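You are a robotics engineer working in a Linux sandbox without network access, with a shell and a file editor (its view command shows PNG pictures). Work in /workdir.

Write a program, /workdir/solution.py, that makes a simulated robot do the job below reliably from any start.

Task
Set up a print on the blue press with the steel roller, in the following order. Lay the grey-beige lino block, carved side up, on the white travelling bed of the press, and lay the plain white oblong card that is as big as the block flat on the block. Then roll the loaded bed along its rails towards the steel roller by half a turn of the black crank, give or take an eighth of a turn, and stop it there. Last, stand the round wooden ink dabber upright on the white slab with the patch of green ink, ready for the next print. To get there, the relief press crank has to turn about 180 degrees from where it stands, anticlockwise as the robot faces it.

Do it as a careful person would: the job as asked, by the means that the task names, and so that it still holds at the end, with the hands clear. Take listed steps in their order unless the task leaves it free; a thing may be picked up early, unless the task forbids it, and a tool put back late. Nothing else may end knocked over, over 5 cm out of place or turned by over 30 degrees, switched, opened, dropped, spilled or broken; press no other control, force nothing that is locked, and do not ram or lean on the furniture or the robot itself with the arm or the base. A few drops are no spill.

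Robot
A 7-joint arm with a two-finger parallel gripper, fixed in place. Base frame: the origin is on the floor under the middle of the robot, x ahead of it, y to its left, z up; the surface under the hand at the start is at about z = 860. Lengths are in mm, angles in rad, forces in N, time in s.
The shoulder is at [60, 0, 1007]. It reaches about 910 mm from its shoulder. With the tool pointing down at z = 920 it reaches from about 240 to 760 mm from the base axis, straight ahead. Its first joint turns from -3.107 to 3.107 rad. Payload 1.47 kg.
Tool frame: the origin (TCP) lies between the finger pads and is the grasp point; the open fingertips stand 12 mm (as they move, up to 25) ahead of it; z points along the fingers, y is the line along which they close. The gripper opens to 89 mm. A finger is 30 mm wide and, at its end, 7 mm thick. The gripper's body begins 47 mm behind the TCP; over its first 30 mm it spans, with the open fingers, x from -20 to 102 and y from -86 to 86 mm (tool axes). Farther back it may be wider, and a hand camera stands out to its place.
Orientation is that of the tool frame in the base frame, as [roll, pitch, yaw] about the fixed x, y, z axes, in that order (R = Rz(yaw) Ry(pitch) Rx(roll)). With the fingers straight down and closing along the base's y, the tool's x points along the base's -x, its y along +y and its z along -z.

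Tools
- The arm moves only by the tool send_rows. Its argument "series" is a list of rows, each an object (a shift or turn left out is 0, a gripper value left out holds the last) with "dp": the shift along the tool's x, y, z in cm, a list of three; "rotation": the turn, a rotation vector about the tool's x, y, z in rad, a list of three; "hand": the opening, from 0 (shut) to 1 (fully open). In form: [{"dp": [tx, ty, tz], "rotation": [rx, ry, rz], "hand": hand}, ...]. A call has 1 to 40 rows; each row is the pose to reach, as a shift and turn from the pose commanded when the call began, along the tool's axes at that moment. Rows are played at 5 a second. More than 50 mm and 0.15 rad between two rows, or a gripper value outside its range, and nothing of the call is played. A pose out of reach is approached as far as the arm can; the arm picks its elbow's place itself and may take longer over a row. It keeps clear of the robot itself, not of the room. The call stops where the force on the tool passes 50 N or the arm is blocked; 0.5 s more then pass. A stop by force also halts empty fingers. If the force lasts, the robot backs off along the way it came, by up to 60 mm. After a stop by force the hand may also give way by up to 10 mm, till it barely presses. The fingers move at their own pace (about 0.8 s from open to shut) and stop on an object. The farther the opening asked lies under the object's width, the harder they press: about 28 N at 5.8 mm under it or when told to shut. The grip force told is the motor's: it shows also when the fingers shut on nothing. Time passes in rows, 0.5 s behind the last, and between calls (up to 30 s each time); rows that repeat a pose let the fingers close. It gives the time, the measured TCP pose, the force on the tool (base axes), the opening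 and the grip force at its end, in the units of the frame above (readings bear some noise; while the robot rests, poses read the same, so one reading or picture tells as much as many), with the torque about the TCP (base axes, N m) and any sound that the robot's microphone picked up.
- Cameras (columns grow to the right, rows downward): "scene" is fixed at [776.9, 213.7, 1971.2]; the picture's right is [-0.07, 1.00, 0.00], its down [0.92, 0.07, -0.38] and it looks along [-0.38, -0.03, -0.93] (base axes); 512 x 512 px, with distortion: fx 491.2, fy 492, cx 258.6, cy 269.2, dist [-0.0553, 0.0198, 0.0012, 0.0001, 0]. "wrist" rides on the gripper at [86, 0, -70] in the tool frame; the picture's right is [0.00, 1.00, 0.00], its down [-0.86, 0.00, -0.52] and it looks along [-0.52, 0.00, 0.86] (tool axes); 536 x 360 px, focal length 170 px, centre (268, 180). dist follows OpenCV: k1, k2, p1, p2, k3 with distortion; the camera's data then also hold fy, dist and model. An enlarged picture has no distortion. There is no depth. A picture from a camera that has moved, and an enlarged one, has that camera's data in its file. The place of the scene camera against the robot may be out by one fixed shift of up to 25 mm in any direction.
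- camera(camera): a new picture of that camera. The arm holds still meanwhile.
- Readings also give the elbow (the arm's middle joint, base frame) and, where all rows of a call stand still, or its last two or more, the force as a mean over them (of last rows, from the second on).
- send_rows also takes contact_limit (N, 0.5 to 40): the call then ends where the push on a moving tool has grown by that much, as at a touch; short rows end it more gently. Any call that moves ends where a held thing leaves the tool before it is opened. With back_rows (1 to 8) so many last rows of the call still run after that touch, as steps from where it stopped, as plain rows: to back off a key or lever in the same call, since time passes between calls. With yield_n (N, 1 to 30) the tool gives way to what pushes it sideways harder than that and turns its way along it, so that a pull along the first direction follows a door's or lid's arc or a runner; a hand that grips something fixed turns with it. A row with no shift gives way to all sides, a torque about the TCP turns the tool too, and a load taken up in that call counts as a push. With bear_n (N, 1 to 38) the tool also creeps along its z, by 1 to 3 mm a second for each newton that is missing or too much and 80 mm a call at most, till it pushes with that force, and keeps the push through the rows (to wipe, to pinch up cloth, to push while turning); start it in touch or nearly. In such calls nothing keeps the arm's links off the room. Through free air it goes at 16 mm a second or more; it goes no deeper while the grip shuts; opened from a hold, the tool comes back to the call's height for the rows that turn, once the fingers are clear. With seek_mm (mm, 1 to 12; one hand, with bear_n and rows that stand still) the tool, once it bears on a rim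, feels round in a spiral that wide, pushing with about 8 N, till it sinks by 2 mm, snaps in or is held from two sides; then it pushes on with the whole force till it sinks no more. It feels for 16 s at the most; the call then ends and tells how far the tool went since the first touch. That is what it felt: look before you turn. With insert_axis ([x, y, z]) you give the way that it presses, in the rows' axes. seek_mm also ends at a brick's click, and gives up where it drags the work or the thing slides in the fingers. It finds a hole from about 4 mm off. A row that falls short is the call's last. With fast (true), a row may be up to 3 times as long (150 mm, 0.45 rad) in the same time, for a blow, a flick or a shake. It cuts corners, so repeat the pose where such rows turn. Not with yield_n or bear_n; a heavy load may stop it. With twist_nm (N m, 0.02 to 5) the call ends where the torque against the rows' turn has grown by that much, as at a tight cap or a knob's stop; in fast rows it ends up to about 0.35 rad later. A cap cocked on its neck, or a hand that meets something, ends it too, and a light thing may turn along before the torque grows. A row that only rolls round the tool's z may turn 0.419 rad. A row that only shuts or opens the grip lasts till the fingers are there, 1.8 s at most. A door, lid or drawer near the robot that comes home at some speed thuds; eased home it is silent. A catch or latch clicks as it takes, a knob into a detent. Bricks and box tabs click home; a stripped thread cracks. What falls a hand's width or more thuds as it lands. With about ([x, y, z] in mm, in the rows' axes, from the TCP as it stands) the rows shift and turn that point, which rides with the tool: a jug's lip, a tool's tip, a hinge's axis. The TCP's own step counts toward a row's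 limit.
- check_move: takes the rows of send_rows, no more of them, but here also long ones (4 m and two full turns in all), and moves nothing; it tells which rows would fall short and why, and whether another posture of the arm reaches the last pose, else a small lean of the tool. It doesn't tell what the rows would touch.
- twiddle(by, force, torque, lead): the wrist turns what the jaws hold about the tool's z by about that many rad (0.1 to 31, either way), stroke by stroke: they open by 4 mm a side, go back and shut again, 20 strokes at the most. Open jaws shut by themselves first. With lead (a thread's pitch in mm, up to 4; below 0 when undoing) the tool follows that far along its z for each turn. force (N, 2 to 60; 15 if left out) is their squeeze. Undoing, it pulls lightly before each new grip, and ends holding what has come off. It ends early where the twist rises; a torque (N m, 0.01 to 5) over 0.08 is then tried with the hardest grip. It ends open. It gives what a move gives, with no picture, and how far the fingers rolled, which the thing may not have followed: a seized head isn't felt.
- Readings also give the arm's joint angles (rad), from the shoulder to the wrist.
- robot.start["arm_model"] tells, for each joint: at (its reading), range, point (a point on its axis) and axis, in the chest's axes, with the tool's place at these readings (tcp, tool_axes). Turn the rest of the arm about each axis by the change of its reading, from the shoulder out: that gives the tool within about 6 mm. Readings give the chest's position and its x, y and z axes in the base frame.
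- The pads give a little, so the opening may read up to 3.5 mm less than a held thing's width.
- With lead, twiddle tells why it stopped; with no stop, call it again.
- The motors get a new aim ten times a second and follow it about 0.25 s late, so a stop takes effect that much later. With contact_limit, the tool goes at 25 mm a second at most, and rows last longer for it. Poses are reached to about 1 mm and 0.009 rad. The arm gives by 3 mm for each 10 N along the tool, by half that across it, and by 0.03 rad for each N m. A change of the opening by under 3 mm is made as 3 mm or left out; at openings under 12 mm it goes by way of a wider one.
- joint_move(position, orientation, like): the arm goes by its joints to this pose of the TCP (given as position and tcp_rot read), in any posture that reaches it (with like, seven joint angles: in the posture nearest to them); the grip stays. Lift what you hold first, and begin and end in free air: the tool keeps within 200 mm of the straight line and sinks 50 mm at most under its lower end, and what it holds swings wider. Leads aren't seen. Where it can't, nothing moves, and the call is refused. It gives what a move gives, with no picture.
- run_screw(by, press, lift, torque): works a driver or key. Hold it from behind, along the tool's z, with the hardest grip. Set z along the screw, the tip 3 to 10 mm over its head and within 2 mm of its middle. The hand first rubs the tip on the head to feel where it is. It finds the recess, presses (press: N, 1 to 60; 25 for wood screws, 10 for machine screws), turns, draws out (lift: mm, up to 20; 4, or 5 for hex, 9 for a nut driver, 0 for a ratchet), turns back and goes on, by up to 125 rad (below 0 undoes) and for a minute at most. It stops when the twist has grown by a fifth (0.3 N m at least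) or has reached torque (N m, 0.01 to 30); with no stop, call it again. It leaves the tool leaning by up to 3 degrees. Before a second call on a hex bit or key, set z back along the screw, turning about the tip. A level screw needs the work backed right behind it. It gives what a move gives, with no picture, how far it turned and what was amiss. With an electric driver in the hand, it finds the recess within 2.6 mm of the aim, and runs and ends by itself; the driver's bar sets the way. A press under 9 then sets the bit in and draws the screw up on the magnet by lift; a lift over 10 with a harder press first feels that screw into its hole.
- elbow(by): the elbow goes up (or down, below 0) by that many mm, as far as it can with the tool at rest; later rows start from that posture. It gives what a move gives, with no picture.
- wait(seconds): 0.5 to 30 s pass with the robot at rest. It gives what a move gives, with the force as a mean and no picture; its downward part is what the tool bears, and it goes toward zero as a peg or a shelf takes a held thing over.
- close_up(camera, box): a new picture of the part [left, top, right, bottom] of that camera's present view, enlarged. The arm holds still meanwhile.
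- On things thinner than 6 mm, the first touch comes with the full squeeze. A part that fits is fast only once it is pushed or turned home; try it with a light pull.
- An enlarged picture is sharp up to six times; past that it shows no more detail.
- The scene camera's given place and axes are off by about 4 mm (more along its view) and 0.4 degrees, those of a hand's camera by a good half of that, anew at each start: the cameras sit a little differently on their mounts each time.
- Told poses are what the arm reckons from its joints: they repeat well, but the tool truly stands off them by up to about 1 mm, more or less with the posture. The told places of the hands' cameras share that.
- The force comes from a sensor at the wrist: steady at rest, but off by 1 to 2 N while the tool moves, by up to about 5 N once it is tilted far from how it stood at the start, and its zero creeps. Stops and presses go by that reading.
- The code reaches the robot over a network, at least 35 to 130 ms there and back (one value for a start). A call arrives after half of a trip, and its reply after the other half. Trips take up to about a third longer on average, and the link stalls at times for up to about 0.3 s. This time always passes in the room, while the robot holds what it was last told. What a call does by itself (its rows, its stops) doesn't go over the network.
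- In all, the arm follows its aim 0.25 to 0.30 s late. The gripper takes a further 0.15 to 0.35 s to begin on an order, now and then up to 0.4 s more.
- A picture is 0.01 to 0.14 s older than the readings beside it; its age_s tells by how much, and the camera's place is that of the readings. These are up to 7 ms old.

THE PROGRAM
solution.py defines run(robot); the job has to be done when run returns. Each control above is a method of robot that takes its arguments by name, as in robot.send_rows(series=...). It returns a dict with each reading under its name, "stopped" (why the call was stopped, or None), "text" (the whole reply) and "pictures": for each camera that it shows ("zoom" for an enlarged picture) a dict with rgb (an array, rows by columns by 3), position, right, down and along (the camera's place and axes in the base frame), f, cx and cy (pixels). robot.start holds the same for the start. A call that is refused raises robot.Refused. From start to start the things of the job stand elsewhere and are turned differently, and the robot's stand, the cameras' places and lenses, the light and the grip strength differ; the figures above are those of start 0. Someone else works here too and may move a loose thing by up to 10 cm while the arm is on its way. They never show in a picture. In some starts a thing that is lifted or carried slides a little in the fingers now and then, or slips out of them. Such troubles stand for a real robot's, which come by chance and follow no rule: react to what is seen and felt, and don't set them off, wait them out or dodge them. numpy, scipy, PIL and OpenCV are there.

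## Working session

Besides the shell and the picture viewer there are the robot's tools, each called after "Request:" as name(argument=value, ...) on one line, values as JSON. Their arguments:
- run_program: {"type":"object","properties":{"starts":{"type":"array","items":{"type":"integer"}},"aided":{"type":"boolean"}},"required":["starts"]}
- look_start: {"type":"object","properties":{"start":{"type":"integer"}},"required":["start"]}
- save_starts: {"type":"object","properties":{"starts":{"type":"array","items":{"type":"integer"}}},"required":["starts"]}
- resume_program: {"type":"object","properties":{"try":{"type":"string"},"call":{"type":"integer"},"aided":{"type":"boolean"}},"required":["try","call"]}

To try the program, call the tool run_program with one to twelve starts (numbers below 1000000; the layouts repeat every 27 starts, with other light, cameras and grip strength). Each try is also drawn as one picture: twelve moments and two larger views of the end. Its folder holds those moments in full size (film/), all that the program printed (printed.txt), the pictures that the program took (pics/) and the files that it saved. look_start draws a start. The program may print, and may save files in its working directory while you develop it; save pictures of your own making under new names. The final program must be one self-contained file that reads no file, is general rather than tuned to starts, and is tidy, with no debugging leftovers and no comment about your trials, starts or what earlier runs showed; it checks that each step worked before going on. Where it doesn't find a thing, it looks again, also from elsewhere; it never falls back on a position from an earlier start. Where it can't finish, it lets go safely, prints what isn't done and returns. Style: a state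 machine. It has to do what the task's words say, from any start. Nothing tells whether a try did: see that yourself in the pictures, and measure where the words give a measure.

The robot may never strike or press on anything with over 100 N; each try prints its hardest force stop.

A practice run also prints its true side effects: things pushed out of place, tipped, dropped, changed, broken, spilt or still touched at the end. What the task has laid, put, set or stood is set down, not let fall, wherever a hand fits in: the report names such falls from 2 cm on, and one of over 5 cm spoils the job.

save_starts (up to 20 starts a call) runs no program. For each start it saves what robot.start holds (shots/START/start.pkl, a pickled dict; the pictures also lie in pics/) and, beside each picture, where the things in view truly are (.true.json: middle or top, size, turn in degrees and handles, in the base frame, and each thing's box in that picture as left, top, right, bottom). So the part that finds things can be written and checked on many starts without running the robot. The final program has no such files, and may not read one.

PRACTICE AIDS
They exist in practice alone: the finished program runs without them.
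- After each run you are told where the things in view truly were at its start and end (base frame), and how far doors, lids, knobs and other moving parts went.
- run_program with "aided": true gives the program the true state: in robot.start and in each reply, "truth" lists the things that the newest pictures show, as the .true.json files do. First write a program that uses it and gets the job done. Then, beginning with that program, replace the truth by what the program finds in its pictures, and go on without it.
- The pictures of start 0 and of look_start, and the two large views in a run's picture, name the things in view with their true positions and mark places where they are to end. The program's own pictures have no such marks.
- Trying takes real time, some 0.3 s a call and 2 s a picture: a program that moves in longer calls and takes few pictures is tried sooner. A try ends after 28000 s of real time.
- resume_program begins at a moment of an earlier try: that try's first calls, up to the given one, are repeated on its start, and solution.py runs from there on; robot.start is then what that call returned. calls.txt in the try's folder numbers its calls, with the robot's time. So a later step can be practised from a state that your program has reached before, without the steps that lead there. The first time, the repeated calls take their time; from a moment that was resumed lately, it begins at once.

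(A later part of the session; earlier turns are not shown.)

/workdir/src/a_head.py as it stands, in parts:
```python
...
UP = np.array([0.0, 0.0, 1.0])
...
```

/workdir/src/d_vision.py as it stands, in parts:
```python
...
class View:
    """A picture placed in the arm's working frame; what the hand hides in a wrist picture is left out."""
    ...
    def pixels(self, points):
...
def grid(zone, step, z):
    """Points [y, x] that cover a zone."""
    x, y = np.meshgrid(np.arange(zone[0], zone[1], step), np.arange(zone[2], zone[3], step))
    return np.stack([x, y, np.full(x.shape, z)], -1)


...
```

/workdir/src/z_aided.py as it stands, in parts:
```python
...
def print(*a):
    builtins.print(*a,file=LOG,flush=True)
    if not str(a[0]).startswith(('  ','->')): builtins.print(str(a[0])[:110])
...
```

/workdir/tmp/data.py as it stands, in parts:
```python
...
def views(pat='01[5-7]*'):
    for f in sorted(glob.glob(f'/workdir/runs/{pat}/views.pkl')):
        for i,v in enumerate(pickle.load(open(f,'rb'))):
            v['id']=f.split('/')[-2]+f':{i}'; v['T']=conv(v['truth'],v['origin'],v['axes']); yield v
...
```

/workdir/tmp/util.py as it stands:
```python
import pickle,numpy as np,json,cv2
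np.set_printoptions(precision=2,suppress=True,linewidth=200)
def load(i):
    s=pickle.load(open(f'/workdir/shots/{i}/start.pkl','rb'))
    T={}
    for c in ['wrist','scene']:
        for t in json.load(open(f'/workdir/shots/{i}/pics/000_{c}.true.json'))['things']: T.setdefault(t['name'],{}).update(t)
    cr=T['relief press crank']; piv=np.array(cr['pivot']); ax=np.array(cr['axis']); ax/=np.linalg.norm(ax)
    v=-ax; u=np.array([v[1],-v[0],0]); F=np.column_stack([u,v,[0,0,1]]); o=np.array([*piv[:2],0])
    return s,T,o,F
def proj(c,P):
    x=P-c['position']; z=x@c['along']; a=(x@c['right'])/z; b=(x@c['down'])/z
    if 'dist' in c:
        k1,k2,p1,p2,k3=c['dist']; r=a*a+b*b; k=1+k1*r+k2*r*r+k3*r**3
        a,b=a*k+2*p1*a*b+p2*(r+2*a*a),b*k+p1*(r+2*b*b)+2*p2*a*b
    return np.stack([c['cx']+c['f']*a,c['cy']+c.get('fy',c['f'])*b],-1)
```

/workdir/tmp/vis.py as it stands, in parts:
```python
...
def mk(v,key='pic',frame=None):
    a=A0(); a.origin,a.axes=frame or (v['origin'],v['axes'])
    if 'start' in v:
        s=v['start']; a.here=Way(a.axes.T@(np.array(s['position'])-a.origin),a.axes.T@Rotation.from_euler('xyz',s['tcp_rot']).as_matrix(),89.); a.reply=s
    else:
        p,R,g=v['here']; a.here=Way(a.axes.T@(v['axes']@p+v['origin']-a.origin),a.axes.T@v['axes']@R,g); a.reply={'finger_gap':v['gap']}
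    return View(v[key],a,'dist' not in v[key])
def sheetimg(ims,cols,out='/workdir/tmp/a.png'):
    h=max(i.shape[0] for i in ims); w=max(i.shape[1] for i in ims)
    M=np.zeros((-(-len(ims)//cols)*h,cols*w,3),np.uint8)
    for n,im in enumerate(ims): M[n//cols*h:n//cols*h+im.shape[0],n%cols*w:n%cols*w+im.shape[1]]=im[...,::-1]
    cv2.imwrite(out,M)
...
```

```bash
cd /workdir; cat runs/018_start1080/log.txt | cut -c1-220; cat tmp/vm.py tmp/vis.py tmp/data.py; python -c "
import pickle
for r in ('1080','1085'):
  v=pickle.load(open(f'runs/018_start{r}/views.pkl','rb'))
  for i,x in enumerate(v): print(r,i,x['calls'][:3],x['step'],x['pic']['rgb'].shape)
"
```

```text
  camera [-3.   0.5 -0.7] frame err [15.5  4. ] 0.0 true crank 0.0 shoulder [-101.8 -673.2 1006.8]
  crank -6 bed -154.2 frame err [4.9 2.2] -0.1 true crank 0.0
  edge -378.8 slab [ 369.1 -279.4   20.3] z860 err [ 3.2 -4.7 -0.6] z860 t0 | block [  37.6 -221.6   77.7] z860 err [ 1.9 -1.7 -0.2] z860 t0 | card [-124.1 -288.7    0.1] z860 err [ 1.5 -1.1 -0.8] z860 t0 | dabber [-139.
  bench True block [  37.5 -221.4   77.7] z860 err [ 1.8 -1.5 -0.2] z860 t0 edge -378.9
-> slide_sheet (step 0, t=48)
   approach 32/60 q [ 0.3 -0.1 -0.   2.4  0.6  1.2 -2.3]
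   feel True -0.4
  bench True block [ 182.  -367.8   14.1] z860 err [ 0.1 -2.8 -0.8] z860 t0 edge -378.9
-> lay_sheet (step 0, t=80)
   approach 9/16 q [ 0.5 -0.7 -1.   2.6  0.5  0.8 -0.1]
   grip 0 5.8 24.8
   feel True 2.1
  bed True block [-158.4    0.6   -1.7] z946 err [ 2.9 -2.5 -0.6] z946 t0 | 
-> check_sheet (step 0, t=122)
  bench True card [-123.5 -288.9    0.4] z860 err [ 2.1 -1.3 -0.5] z860 t0 edge -378.8
-> slide_sheet (step 1, t=127)
   approach 6/60 q [ 1.  -0.2 -0.   2.3 -0.   1.  -1.3]
   feel True 0.1
  bench True card [  96.5 -289.3   -0.2] z860 err [ 0.7 -2.2 -0.2] z860 t0 edge -379.5
-> slide_sheet (step 1, t=158)
   approach 18/60 q [ 0.4 -0.1 -0.1  2.4  0.3  0.6 -0.7]
   feel True -0.5
  bench True card [ 118.3 -363.3   21.6] z860 err [ 0.8 -1.9 -0.3] z860 t0 edge -380.5
-> lay_sheet (step 1, t=182)
   approach 9/16 q [ 0.5 -0.8 -0.9  2.7  0.3  0.9 -0.1]
   grip 0 0.7 21.5
   feel True 2.5
  bed True card [-155.5   -0.2   -3.4] z952 err [ 2.2 -1.2 -0.3] z952 t0 | block [-159.9    2.1   -1.4] z946 err [ 1.4 -1.  -0.3] z946 t0
-> check_sheet (step 1, t=224)
-> square_sheet (step 1, t=224)
   approach 31/48 q [ 0.8  0.6  0.   1.2 -0.4  1.1  0.3]
   feel True -0.7
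  bed True card [-155.5   -0.2   -3.4] z952 err [ 2.2 -1.2 -0.3] z952 t0 | block [-159.9    2.1   -1.4] z946 err [ 1.4 -1.  -0.3] z946 t0
-> check_sheet (step 1, t=247)
-> square_sheet (step 1, t=247)
   approach 31/48 q [ 0.8  0.6  0.1  1.2 -0.5  1.1  0.3]
   feel True -0.9
  bed True card [-155.7   -0.2   -3.4] z952 err [ 2.1 -1.2 -0.3] z952 t0 | block [-159.9    2.1   -1.4] z946 err [ 1.4 -1.  -0.3] z946 t0
-> check_sheet (step 1, t=269)
-> square_sheet (step 1, t=269)
   approach 31/48 q [ 0.8  0.6  0.   1.2 -0.5  1.1  0.3]
   feel True -0.8
  bed True card [-155.4   -0.3   -3.4] z952 err [ 2.4 -1.3 -0.3] z952 t0 | block [-159.9    0.6   -2.4] z946 err [ 1.4 -2.5 -1.3] z946 t0
-> check_sheet (step 1, t=292)
-> square_sheet (step 1, t=292)
   approach 31/48 q [ 0.8  0.5  0.   1.3 -0.4  1.1  0.3]
   feel True -1.0
  bed True card [-155.4   -0.2   -3.4] z952 err [ 2.4 -1.1 -0.3] z952 t0 | block [-159.9    2.1   -1.4] z946 err [ 1.4 -1.  -0.3] z946 t0
-> check_sheet (step 1, t=314)
-> find_crank (step 2, t=314)
  crank -6 bed -154.2 frame err [4.9 2.2] -0.1 true crank 0.0
-> turn_crank (step 2, t=328)
   approach 3/6 q [ 1.  -0.6 -0.5  2.5 -0.1  0.3 -0.2]
   grip 21 23.0 17.6
   grip 44 44.3 0.0
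-> find_crank (step 2, t=348)
  crank 174 bed -196.3 frame err [4.9 2.2] -0.1 true crank 168.7
   grip 89 88.9 0.0
Not finished (the bed doesn't follow the crank): the crank is not turned by half a turn; the dabber does not stand on the slab.
import sys,pickle,cv2,numpy as np
# vm.py out cols scale run:idx,idx ...
out,cols,sc=sys.argv[1],int(sys.argv[2]),float(sys.argv[3]); ims=[]
for a in sys.argv[4:]:
    r,_,ix=a.partition(':'); V=pickle.load(open(f'/workdir/runs/{r}/views.pkl','rb'))
    for i in (map(int,ix.split(',')) if ix else range(len(V))):
        im=cv2.resize(np.ascontiguousarray(V[i]['pic']['rgb'][...,::-1]),None,fx=sc,fy=sc,interpolation=cv2.INTER_AREA if sc<1 else cv2.INTER_CUBIC)
        cv2.putText(im,f'{r[-3:]}:{i}',(3,14),0,0.5,(0,0,255),1); ims.append(im)
h=max(i.shape[0] for i in ims); w=max(i.shape[1] for i in ims)
M=np.zeros((-(-len(ims)//cols)*h,cols*w,3),np.uint8)
for n,im in enumerate(ims): M[n//cols*h:n//cols*h+im.shape[0],n%cols*w:n%cols*w+im.shape[1]]=im
cv2.imwrite(out,M)
import sys; sys.path.insert(0,'/workdir/tmp')
from data import *
exec(''.join(open(f'/workdir/src/{f}.py').read() for f in ['a_head','b_arm','c_slide','d_vision']))
class A0: pass
def mk(v,key='pic',frame=None):
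    a=A0(); a.origin,a.axes=frame or (v['origin'],v['axes'])
    if 'start' in v:
        s=v['start']; a.here=Way(a.axes.T@(np.array(s['position'])-a.origin),a.axes.T@Rotation.from_euler('xyz',s['tcp_rot']).as_matrix(),89.); a.reply=s
    else:
        p,R,g=v['here']; a.here=Way(a.axes.T@(v['axes']@p+v['origin']-a.origin),a.axes.T@v['axes']@R,g); a.reply={'finger_gap':v['gap']}
    return View(v[key],a,'dist' not in v[key])
def sheetimg(ims,cols,out='/workdir/tmp/a.png'):
    h=max(i.shape[0] for i in ims); w=max(i.shape[1] for i in ims)
    M=np.zeros((-(-len(ims)//cols)*h,cols*w,3),np.uint8)
    for n,im in enumerate(ims): M[n//cols*h:n//cols*h+im.shape[0],n%cols*w:n%cols*w+im.shape[1]]=im[...,::-1]
    cv2.imwrite(out,M)
def show(V,v,centre,z,reach,polys=(),key='pic',px=300,label=''):
    G=grid(around(centre,reach),2*reach/px,z)[:px,:px]; uv=np.nan_to_num(V.pixels(G),nan=-9).astype(np.float32)
    im=np.ascontiguousarray(cv2.remap(v[key]['rgb'],uv,None,cv2.INTER_CUBIC)[::-1])
    for P,col in polys:
        P=V.eye+(P-V.eye)*((z-V.eye[2])/(P[:,2:]-V.eye[2])); q=(P[:,:2]-centre[:2]+reach)*px/2/reach; q[:,1]=px-1-q[:,1]
        for a in q: cv2.circle(im,tuple(int(x) for x in a.round()),1,col,-1)
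    cv2.putText(im,label,(3,14),0,.45,(0,0,255),1); return im
import sys,glob,pickle; sys.path.insert(0,'/workdir/tmp')
from util import *
N={'block':'lino block','card':'printing card','slab':'ink slab','dabber':'ink dabber','bed':'relief press bed top'}
def conv(T,o,F):
    out={}
    for k,n in N.items():
        if n in T:
            t=T[n]; c=F.T@(np.array(t.get('centre',t.get('top')))-o); out[k]=(np.array([c[0],c[1],np.radians(t['yaw'])-np.arctan2(F[1,0],F[0,0])]),t['foot_top_z'] if 'foot_top_z' in t else (946,946))
    return out
def views(pat='01[5-7]*'):
    for f in sorted(glob.glob(f'/workdir/runs/{pat}/views.pkl')):
        for i,v in enumerate(pickle.load(open(f,'rb'))):
            v['id']=f.split('/')[-2]+f':{i}'; v['T']=conv(v['truth'],v['origin'],v['axes']); yield v
def shots(L=range(27)):
    for i in L:
        s,T,o,F=load(i)
        for c in ('scene','wrist'): yield dict(id=f'{i}{c}',pic=s['pictures'][c],origin=o,axes=F,T=conv(T,o,F),start=s)
1080 0 ['find_press'] 0 (512, 512, 3)
1080 1 ['view', 'find_press'] 0 (360, 536, 3)
1080 2 ['view', 'look', 'check_camera'] 0 (360, 536, 3)
1080 3 ['view', 'look', 'check_camera'] 0 (360, 536, 3)
1080 4 ['view', 'look', 'check_camera'] 0 (360, 536, 3)
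1080 5 ['view', 'look', 'check_camera'] 0 (360, 536, 3)
1080 6 ['view', 'look', 'measure_press'] 0 (360, 536, 3)
1080 7 ['view', 'look', 'locate_crank'] 0 (360, 536, 3)
1080 8 ['view', 'look', 'locate_crank'] 0 (360, 536, 3)
1080 9 ['view', 'look', 'locate_crank'] 0 (360, 536, 3)
1080 10 ['view', 'look', 'survey_bench'] 0 (360, 536, 3)
1080 11 ['view', 'look', 'locate_on_bench'] 0 (360, 536, 3)
1080 12 ['view', 'has_moved', 'slide_sheet'] 0 (360, 536, 3)
1080 13 ['view', 'look', 'locate_on_bench'] 0 (360, 536, 3)
1080 14 ['view', 'has_moved', 'lay_sheet'] 0 (360, 536, 3)
1080 15 ['view', 'look', 'locate_on_bed'] 0 (360, 536, 3)
1080 16 ['close_view', 'locate_on_bed', '<genexpr>'] 0 (360, 536, 3)
1080 17 ['view', 'look', 'locate_on_bench'] 1 (360, 536, 3)
1080 18 ['view', 'has_moved', 'slide_sheet'] 1 (360, 536, 3)
1080 19 ['view', 'look', 'locate_on_bench'] 1 (360, 536, 3)
1080 20 ['view', 'has_moved', 'slide_sheet'] 1 (360, 536, 3)
1080 21 ['view', 'look', 'locate_on_bench'] 1 (360, 536, 3)
1080 22 ['view', 'has_moved', 'lay_sheet'] 1 (360, 536, 3)
1080 23 ['view', 'look', 'locate_on_bed'] 1 (360, 536, 3)
1080 24 ['close_view', 'locate_on_bed', '<genexpr>'] 1 (360, 536, 3)
1080 25 ['view', 'look', 'locate_on_bed'] 1 (360, 536, 3)
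1080 26 ['close_view', 'locate_on_bed', '<genexpr>'] 1 (360, 536, 3)
1080 27 ['view', 'look', 'locate_on_bed'] 1 (360, 536, 3)
1080 28 ['close_view', 'locate_on_bed', '<genexpr>'] 1 (360, 536, 3)
1080 29 ['view', 'look', 'locate_on_bed'] 1 (360, 536, 3)
1080 30 ['close_view', 'locate_on_bed', '<genexpr>'] 1 (360, 536, 3)
1080 31 ['view', 'look', 'locate_on_bed'] 1 (360, 536, 3)
1080 32 ['close_view', 'locate_on_bed', '<genexpr>'] 1 (360, 536, 3)
1080 33 ['view', 'look', 'locate_crank'] 2 (360, 536, 3)
1080 34 ['view', 'look', 'locate_crank'] 2 (360, 536, 3)
1080 35 ['view', 'look', 'locate_crank'] 2 (360, 536, 3)
1080 36 ['view', 'look', 'locate_crank'] 2 (360, 536, 3)
1085 0 ['find_press'] 0 (512, 512, 3)
1085 1 ['view', 'find_press'] 0 (360, 536, 3)
1085 2 ['view', 'look', 'check_camera'] 0 (360, 536, 3)
1085 3 ['view', 'look', 'check_camera'] 0 (360, 536, 3)
1085 4 ['view', 'look', 'check_camera'] 0 (360, 536, 3)
1085 5 ['view', 'look', 'check_camera'] 0 (360, 536, 3)
1085 6 ['view', 'look', 'measure_press'] 0 (360, 536, 3)
1085 7 ['view', 'look', 'measure_press'] 0 (360, 536, 3)
1085 8 ['view', 'look', 'locate_crank'] 0 (360, 536, 3)
1085 9 ['view', 'look', 'survey_bench'] 0 (360, 536, 3)
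1085 10 ['view', 'look', 'locate_on_bench'] 0 (360, 536, 3)
1085 11 ['view', 'has_moved', 'slide_sheet'] 0 (360, 536, 3)
1085 12 ['view', 'look', 'locate_on_bench'] 0 (360, 536, 3)
1085 13 ['view', 'has_moved', 'lay_sheet'] 0 (360, 536, 3)
1085 14 ['view', 'look', 'locate_on_bed'] 0 (360, 536, 3)
1085 15 ['close_view', 'locate_on_bed', '<genexpr>'] 0 (360, 536, 3)
1085 16 ['view', 'look', 'locate_on_bench'] 1 (360, 536, 3)
1085 17 ['view', 'has_moved', 'slide_sheet'] 1 (360, 536, 3)
1085 18 ['view', 'look', 'locate_on_bench'] 1 (360, 536, 3)
1085 19 ['view', 'has_moved', 'slide_sheet'] 1 (360, 536, 3)
1085 20 ['view', 'look', 'locate_on_bench'] 1 (360, 536, 3)
1085 21 ['view', 'has_moved', 'lay_sheet'] 1 (360, 536, 3)
1085 22 ['view', 'look', 'locate_on_bed'] 1 (360, 536, 3)
1085 23 ['close_view', 'locate_on_bed', '<genexpr>'] 1 (360, 536, 3)
1085 24 ['view', 'look', 'locate_on_bed'] 1 (360, 536, 3)
1085 25 ['close_view', 'locate_on_bed', '<genexpr>'] 1 (360, 536, 3)
1085 26 ['view', 'look', 'locate_on_bed'] 1 (360, 536, 3)
1085 27 ['close_view', 'locate_on_bed', '<genexpr>'] 1 (360, 536, 3)
1085 28 ['view', 'look', 'locate_on_bed'] 1 (360, 536, 3)
1085 29 ['close_view', 'locate_on_bed', '<genexpr>'] 1 (360, 536, 3)
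1085 30 ['view', 'look', 'locate_on_bench'] 1 (360, 536, 3)
1085 31 ['view', 'look', 'locate_on_bench'] 1 (360, 536, 3)
1085 32 ['view', 'look', 'locate_on_bench'] 1 (360, 536, 3)
1085 33 ['view', 'look', 'locate_on_bench'] 1 (360, 536, 3)
1085 34 ['view', 'look', 'locate_on_bench'] 1 (360, 536, 3)
1085 35 ['view', 'look', 'locate_on_bench'] 1 (360, 536, 3)
1085 36 ['view', 'look', 'locate_on_bench'] 1 (360, 536, 3)
```

```bash
cd /workdir; python tmp/vm.py tmp/a.png 3 1.0 018_start1080:6,7,8,9,36,24 018_start1085:6,7,8,15,23,25
```

```text
(no output)
```

View /workdir/tmp/a.png

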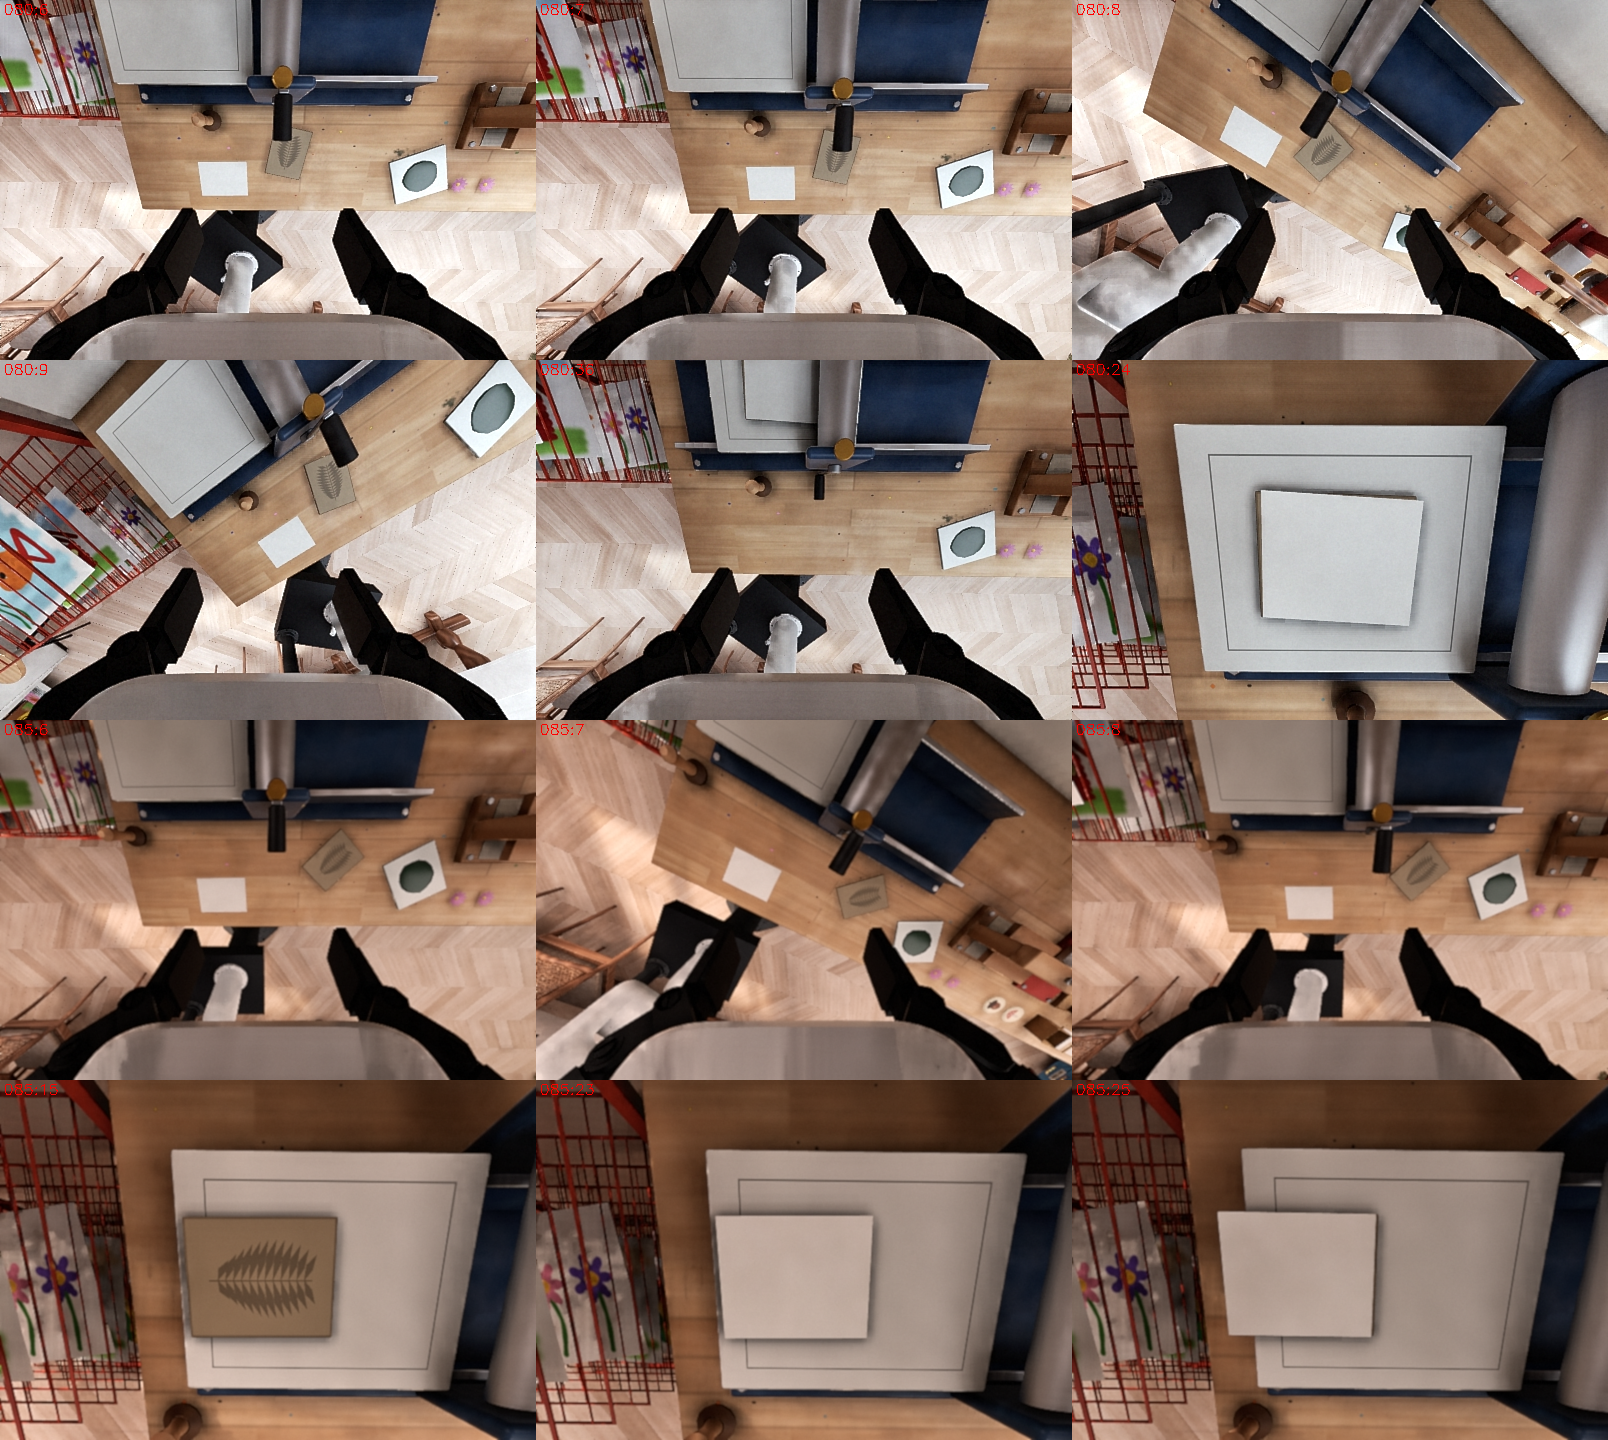

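```bash
cd /workdir; cat tmp/util.py; python - <<'E'
import re
s=open('tmp/vis.py').read()
s=s.replace("    return View(v[key],a,'dist' not in v[key])","    a.camera_error=v.get('error',np.zeros(3))\n    return View(v[key],a,'dist' not in v[key])")
s+='''
def trueframe(run):
    V=pickle.load(open(f'/workdir/runs/{run}/views.pkl','rb'))
    for v in V:
        t=v['truth'].get('relief press crank')
        if t:
            y=-np.array(t['axis']); y[2]=0; y/=np.linalg.norm(y); F=np.column_stack([np.cross(y,UP),y,UP])
            return t,np.array([*t['pivot'][:2],0.]),F
def rect(V,v,zone,z,step=0.5,key='pic'):
    G=grid(zone,step,z); uv=np.nan_to_num(V.pixels(G),nan=-9).astype(np.float32)
    return np.ascontiguousarray(cv2.remap(v[key]['rgb'],uv,None,cv2.INTER_CUBIC)[::-1])
'''
open('tmp/vis.py','w').write(s)
E
cat > tmp/t3.py <<'E'
from vis import *
ims=[]
for run,ix in (('018_start1080',(6,8,36)),('018_start1085',(6,7))):
    t,o,F=trueframe(run); print(t)
    Vs=pickle.load(open(f'/workdir/runs/{run}/views.pkl','rb'))
    for i in ix:
        V=mk(Vs[i],frame=(o,F)); print(V.eye)
        im=rect(V,Vs[i],(-340,340,-160,-50),872,0.45)
        for x in range(-320,321,10): cv2.line(im,(int((x+340)/.45),0),(int((x+340)/.45),14 if x%50 else 30),(255,0,0),1)
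        for x in (-290,295): cv2.line(im,(int((x+340)/.45),180),(int((x+340)/.45),240),(255,0,0),1)
        cv2.line(im,(0,int((-50+116)/.45)),(90,int((-50+116)/.45)),(255,0,0),1)
        ims.append(im)
sheetimg(ims,1)
E
cd tmp; python t3.py
```

```text
import pickle,numpy as np,json,cv2
np.set_printoptions(precision=2,suppress=True,linewidth=200)
def load(i):
    s=pickle.load(open(f'/workdir/shots/{i}/start.pkl','rb'))
    T={}
    for c in ['wrist','scene']:
        for t in json.load(open(f'/workdir/shots/{i}/pics/000_{c}.true.json'))['things']: T.setdefault(t['name'],{}).update(t)
    cr=T['relief press crank']; piv=np.array(cr['pivot']); ax=np.array(cr['axis']); ax/=np.linalg.norm(ax)
    v=-ax; u=np.array([v[1],-v[0],0]); F=np.column_stack([u,v,[0,0,1]]); o=np.array([*piv[:2],0])
    return s,T,o,F
def proj(c,P):
    x=P-c['position']; z=x@c['along']; a=(x@c['right'])/z; b=(x@c['down'])/z
    if 'dist' in c:
        k1,k2,p1,p2,k3=c['dist']; r=a*a+b*b; k=1+k1*r+k2*r*r+k3*r**3
        a,b=a*k+2*p1*a*b+p2*(r+2*a*a),b*k+p1*(r+2*b*b)+2*p2*a*b
    return np.stack([c['cx']+c['f']*a,c['cy']+c.get('fy',c['f'])*b],-1)
{'name': 'relief press crank', 'centre': [616.0, 390.0, 984.0], 'handles': [[513.0, 287.0, 1065.0]], 'moves': 'turns', 'axis': [-0.71, -0.71, 0.0], 'pivot': [622.0, 396.0, 980.0], 'now': 0.0, 'shut_open': [0.0, 667.0]}
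[ -14.75 -158.46 1276.1 ]
[  26.83 -144.98 1275.32]
[ -44.16 -146.73 1276.29]
{'name': 'relief press crank', 'centre': [712.0, -160.0, 984.0], 'handles': [[566.0, -160.0, 1065.0]], 'moves': 'turns', 'axis': [-1.0, 0.0, 0.0], 'pivot': [720.0, -160.0, 980.0], 'now': 0.0, 'shut_open': [0.0, 667.0]}
[  -7.33 -166.47 1276.58]
[ -48.24 -165.19 1276.59]
```

View /workdir/tmp/a.png

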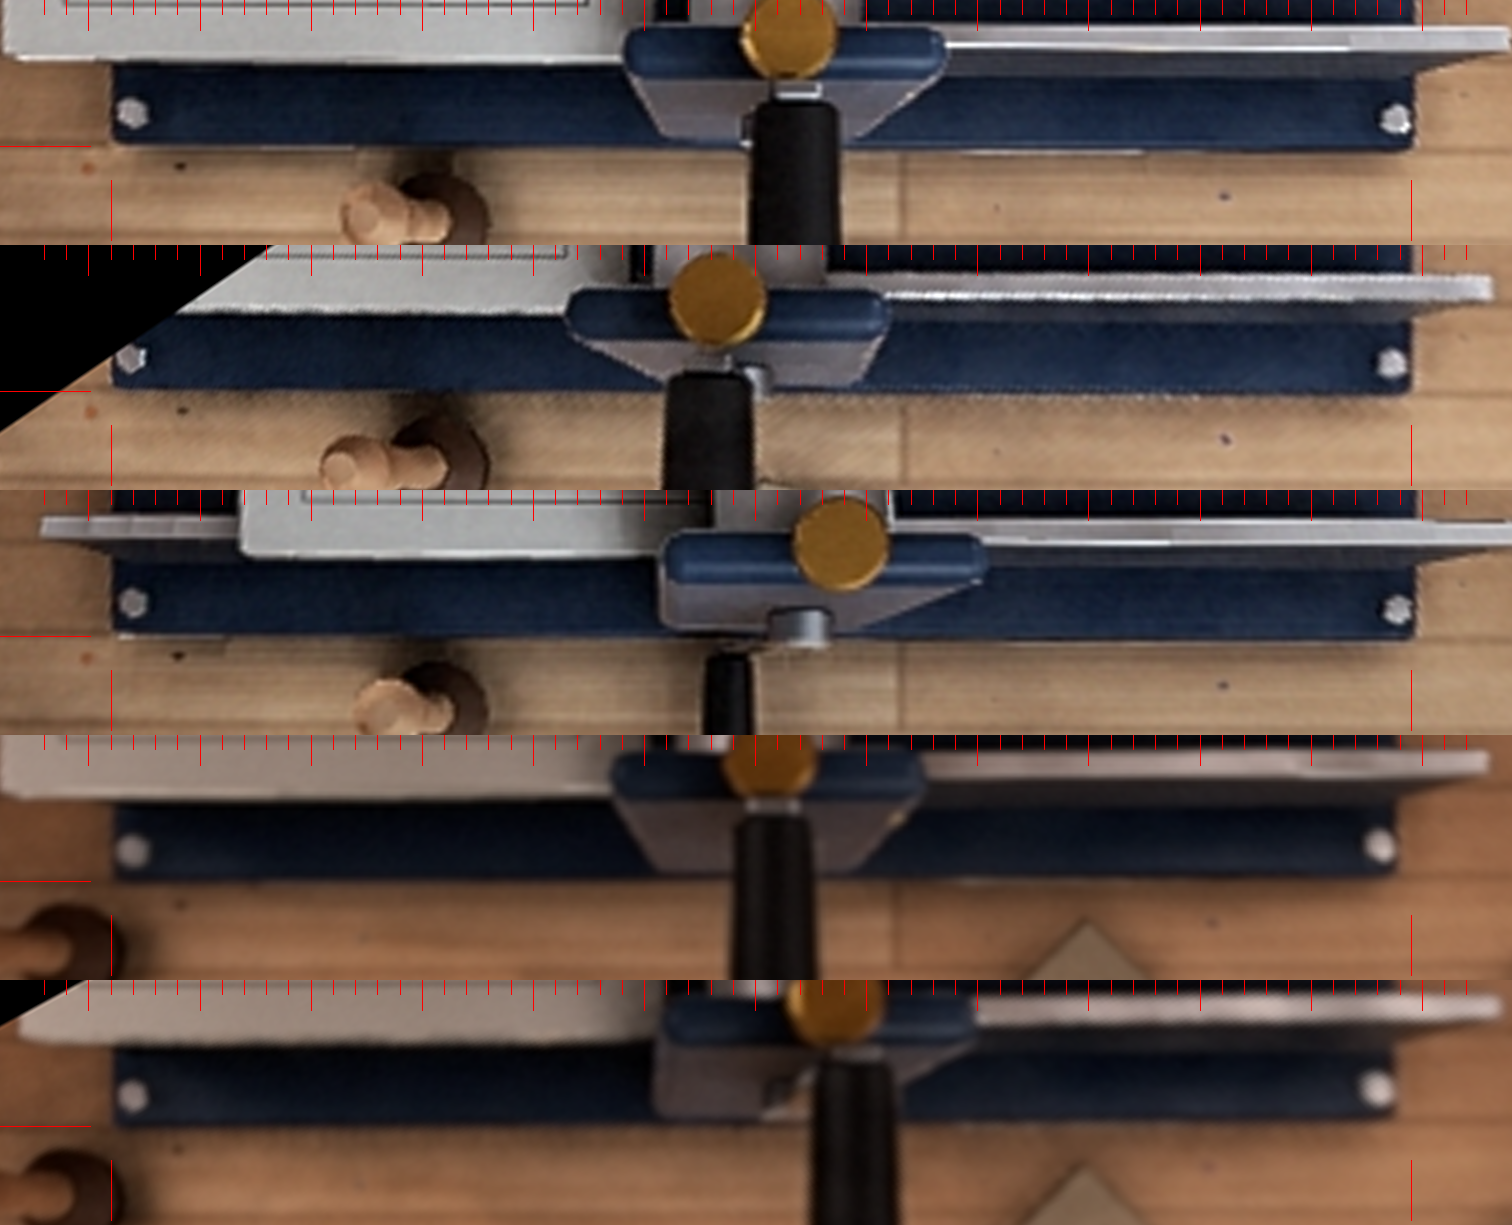

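```bash
cd /workdir/tmp; cat > t4.py <<'E'
from vis import *
for i in range(27):
    s,T,o,F=load(i)
    if i==0:
        for k,t in T.items():
            if 'press' in k: print(t)
    print(i,[(k[-8:],t.get('size'),(F.T@(np.array(t.get('centre',t.get('top')))-o)).round(0).tolist()) for k,t in T.items() if 'press' in k and 'crank' not in k], s['pictures']['wrist']['f'])
E
python t4.py
```

```text
{'name': 'relief press bed top', 'top': [507.0, 511.0, 946.0], 'size': [240.0, 180.0], 'yaw': -45.0}
{'name': 'relief press crank', 'centre': [616.0, 390.0, 984.0], 'handles': [[513.0, 287.0, 1065.0]], 'moves': 'turns', 'axis': [-0.71, -0.71, 0.0], 'pivot': [622.0, 396.0, 980.0], 'now': 0.0, 'shut_open': [0.0, 667.0], 'box': [303, 312, 405, 439]}
0 [(' bed top', [240.0, 180.0], [-163.0, 0.0, 946.0])] 170.0
1 [(' bed top', [240.0, 180.0], [-163.0, 0.0, 946.0])] 170.0
2 [(' bed top', [240.0, 180.0], [-163.0, 0.0, 946.0])] 170.0
3 [(' bed top', [240.0, 180.0], [-163.0, 0.0, 946.0])] 170.0
4 [(' bed top', [240.0, 180.0], [-163.0, 0.0, 946.0])] 170.0
5 [(' bed top', [240.0, 180.0], [-163.0, 0.0, 946.0])] 170.0
6 [(' bed top', [240.0, 180.0], [-163.0, 0.0, 946.0])] 170.0
7 [(' bed top', [240.0, 180.0], [-163.0, 0.0, 946.0]), ('ress bed', None, [-163.0, 0.0, 940.0])] 170.0
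8 [(' bed top', [240.0, 180.0], [-163.0, 0.0, 946.0])] 170.0
9 [(' bed top', [240.0, 180.0], [-163.0, 0.0, 946.0])] 170.0
10 [(' bed top', [240.0, 180.0], [-163.0, 0.0, 946.0])] 170.0
11 [(' bed top', [240.0, 180.0], [-163.0, 0.0, 946.0])] 170.0
12 [(' bed top', [240.0, 180.0], [-163.0, 0.0, 946.0])] 170.0
13 [(' bed top', [240.0, 180.0], [-163.0, 0.0, 946.0])] 170.0
14 [(' bed top', [240.0, 180.0], [-163.0, 0.0, 946.0])] 170.0
15 [(' bed top', [240.0, 180.0], [-163.0, 0.0, 946.0]), ('ress bed', None, [-163.0, 0.0, 940.0])] 170.0
16 [(' bed top', [240.0, 180.0], [-163.0, 0.0, 946.0])] 170.0
17 [(' bed top', [240.0, 180.0], [-163.0, 0.0, 946.0])] 170.0
18 [(' bed top', [240.0, 180.0], [-163.0, 0.0, 946.0])] 170.0
19 [(' bed top', [240.0, 180.0], [-163.0, 1.0, 946.0])] 170.0
20 [(' bed top', [240.0, 180.0], [-163.0, 0.0, 946.0]), ('ress bed', None, [-163.0, 0.0, 940.0])] 170.0
21 [(' bed top', [240.0, 180.0], [-163.0, 0.0, 946.0])] 170.0
22 [(' bed top', [240.0, 180.0], [-164.0, -0.0, 946.0])] 170.0
23 [(' bed top', [240.0, 180.0], [-163.0, -1.0, 946.0])] 170.0
24 [(' bed top', [240.0, 180.0], [-163.0, 0.0, 946.0])] 170.0
25 [(' bed top', [240.0, 180.0], [-163.0, 0.0, 946.0]), ('ress bed', None, [-163.0, 0.0, 940.0])] 170.0
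26 [(' bed top', [240.0, 180.0], [-163.0, 0.0, 946.0])] 170.0
```

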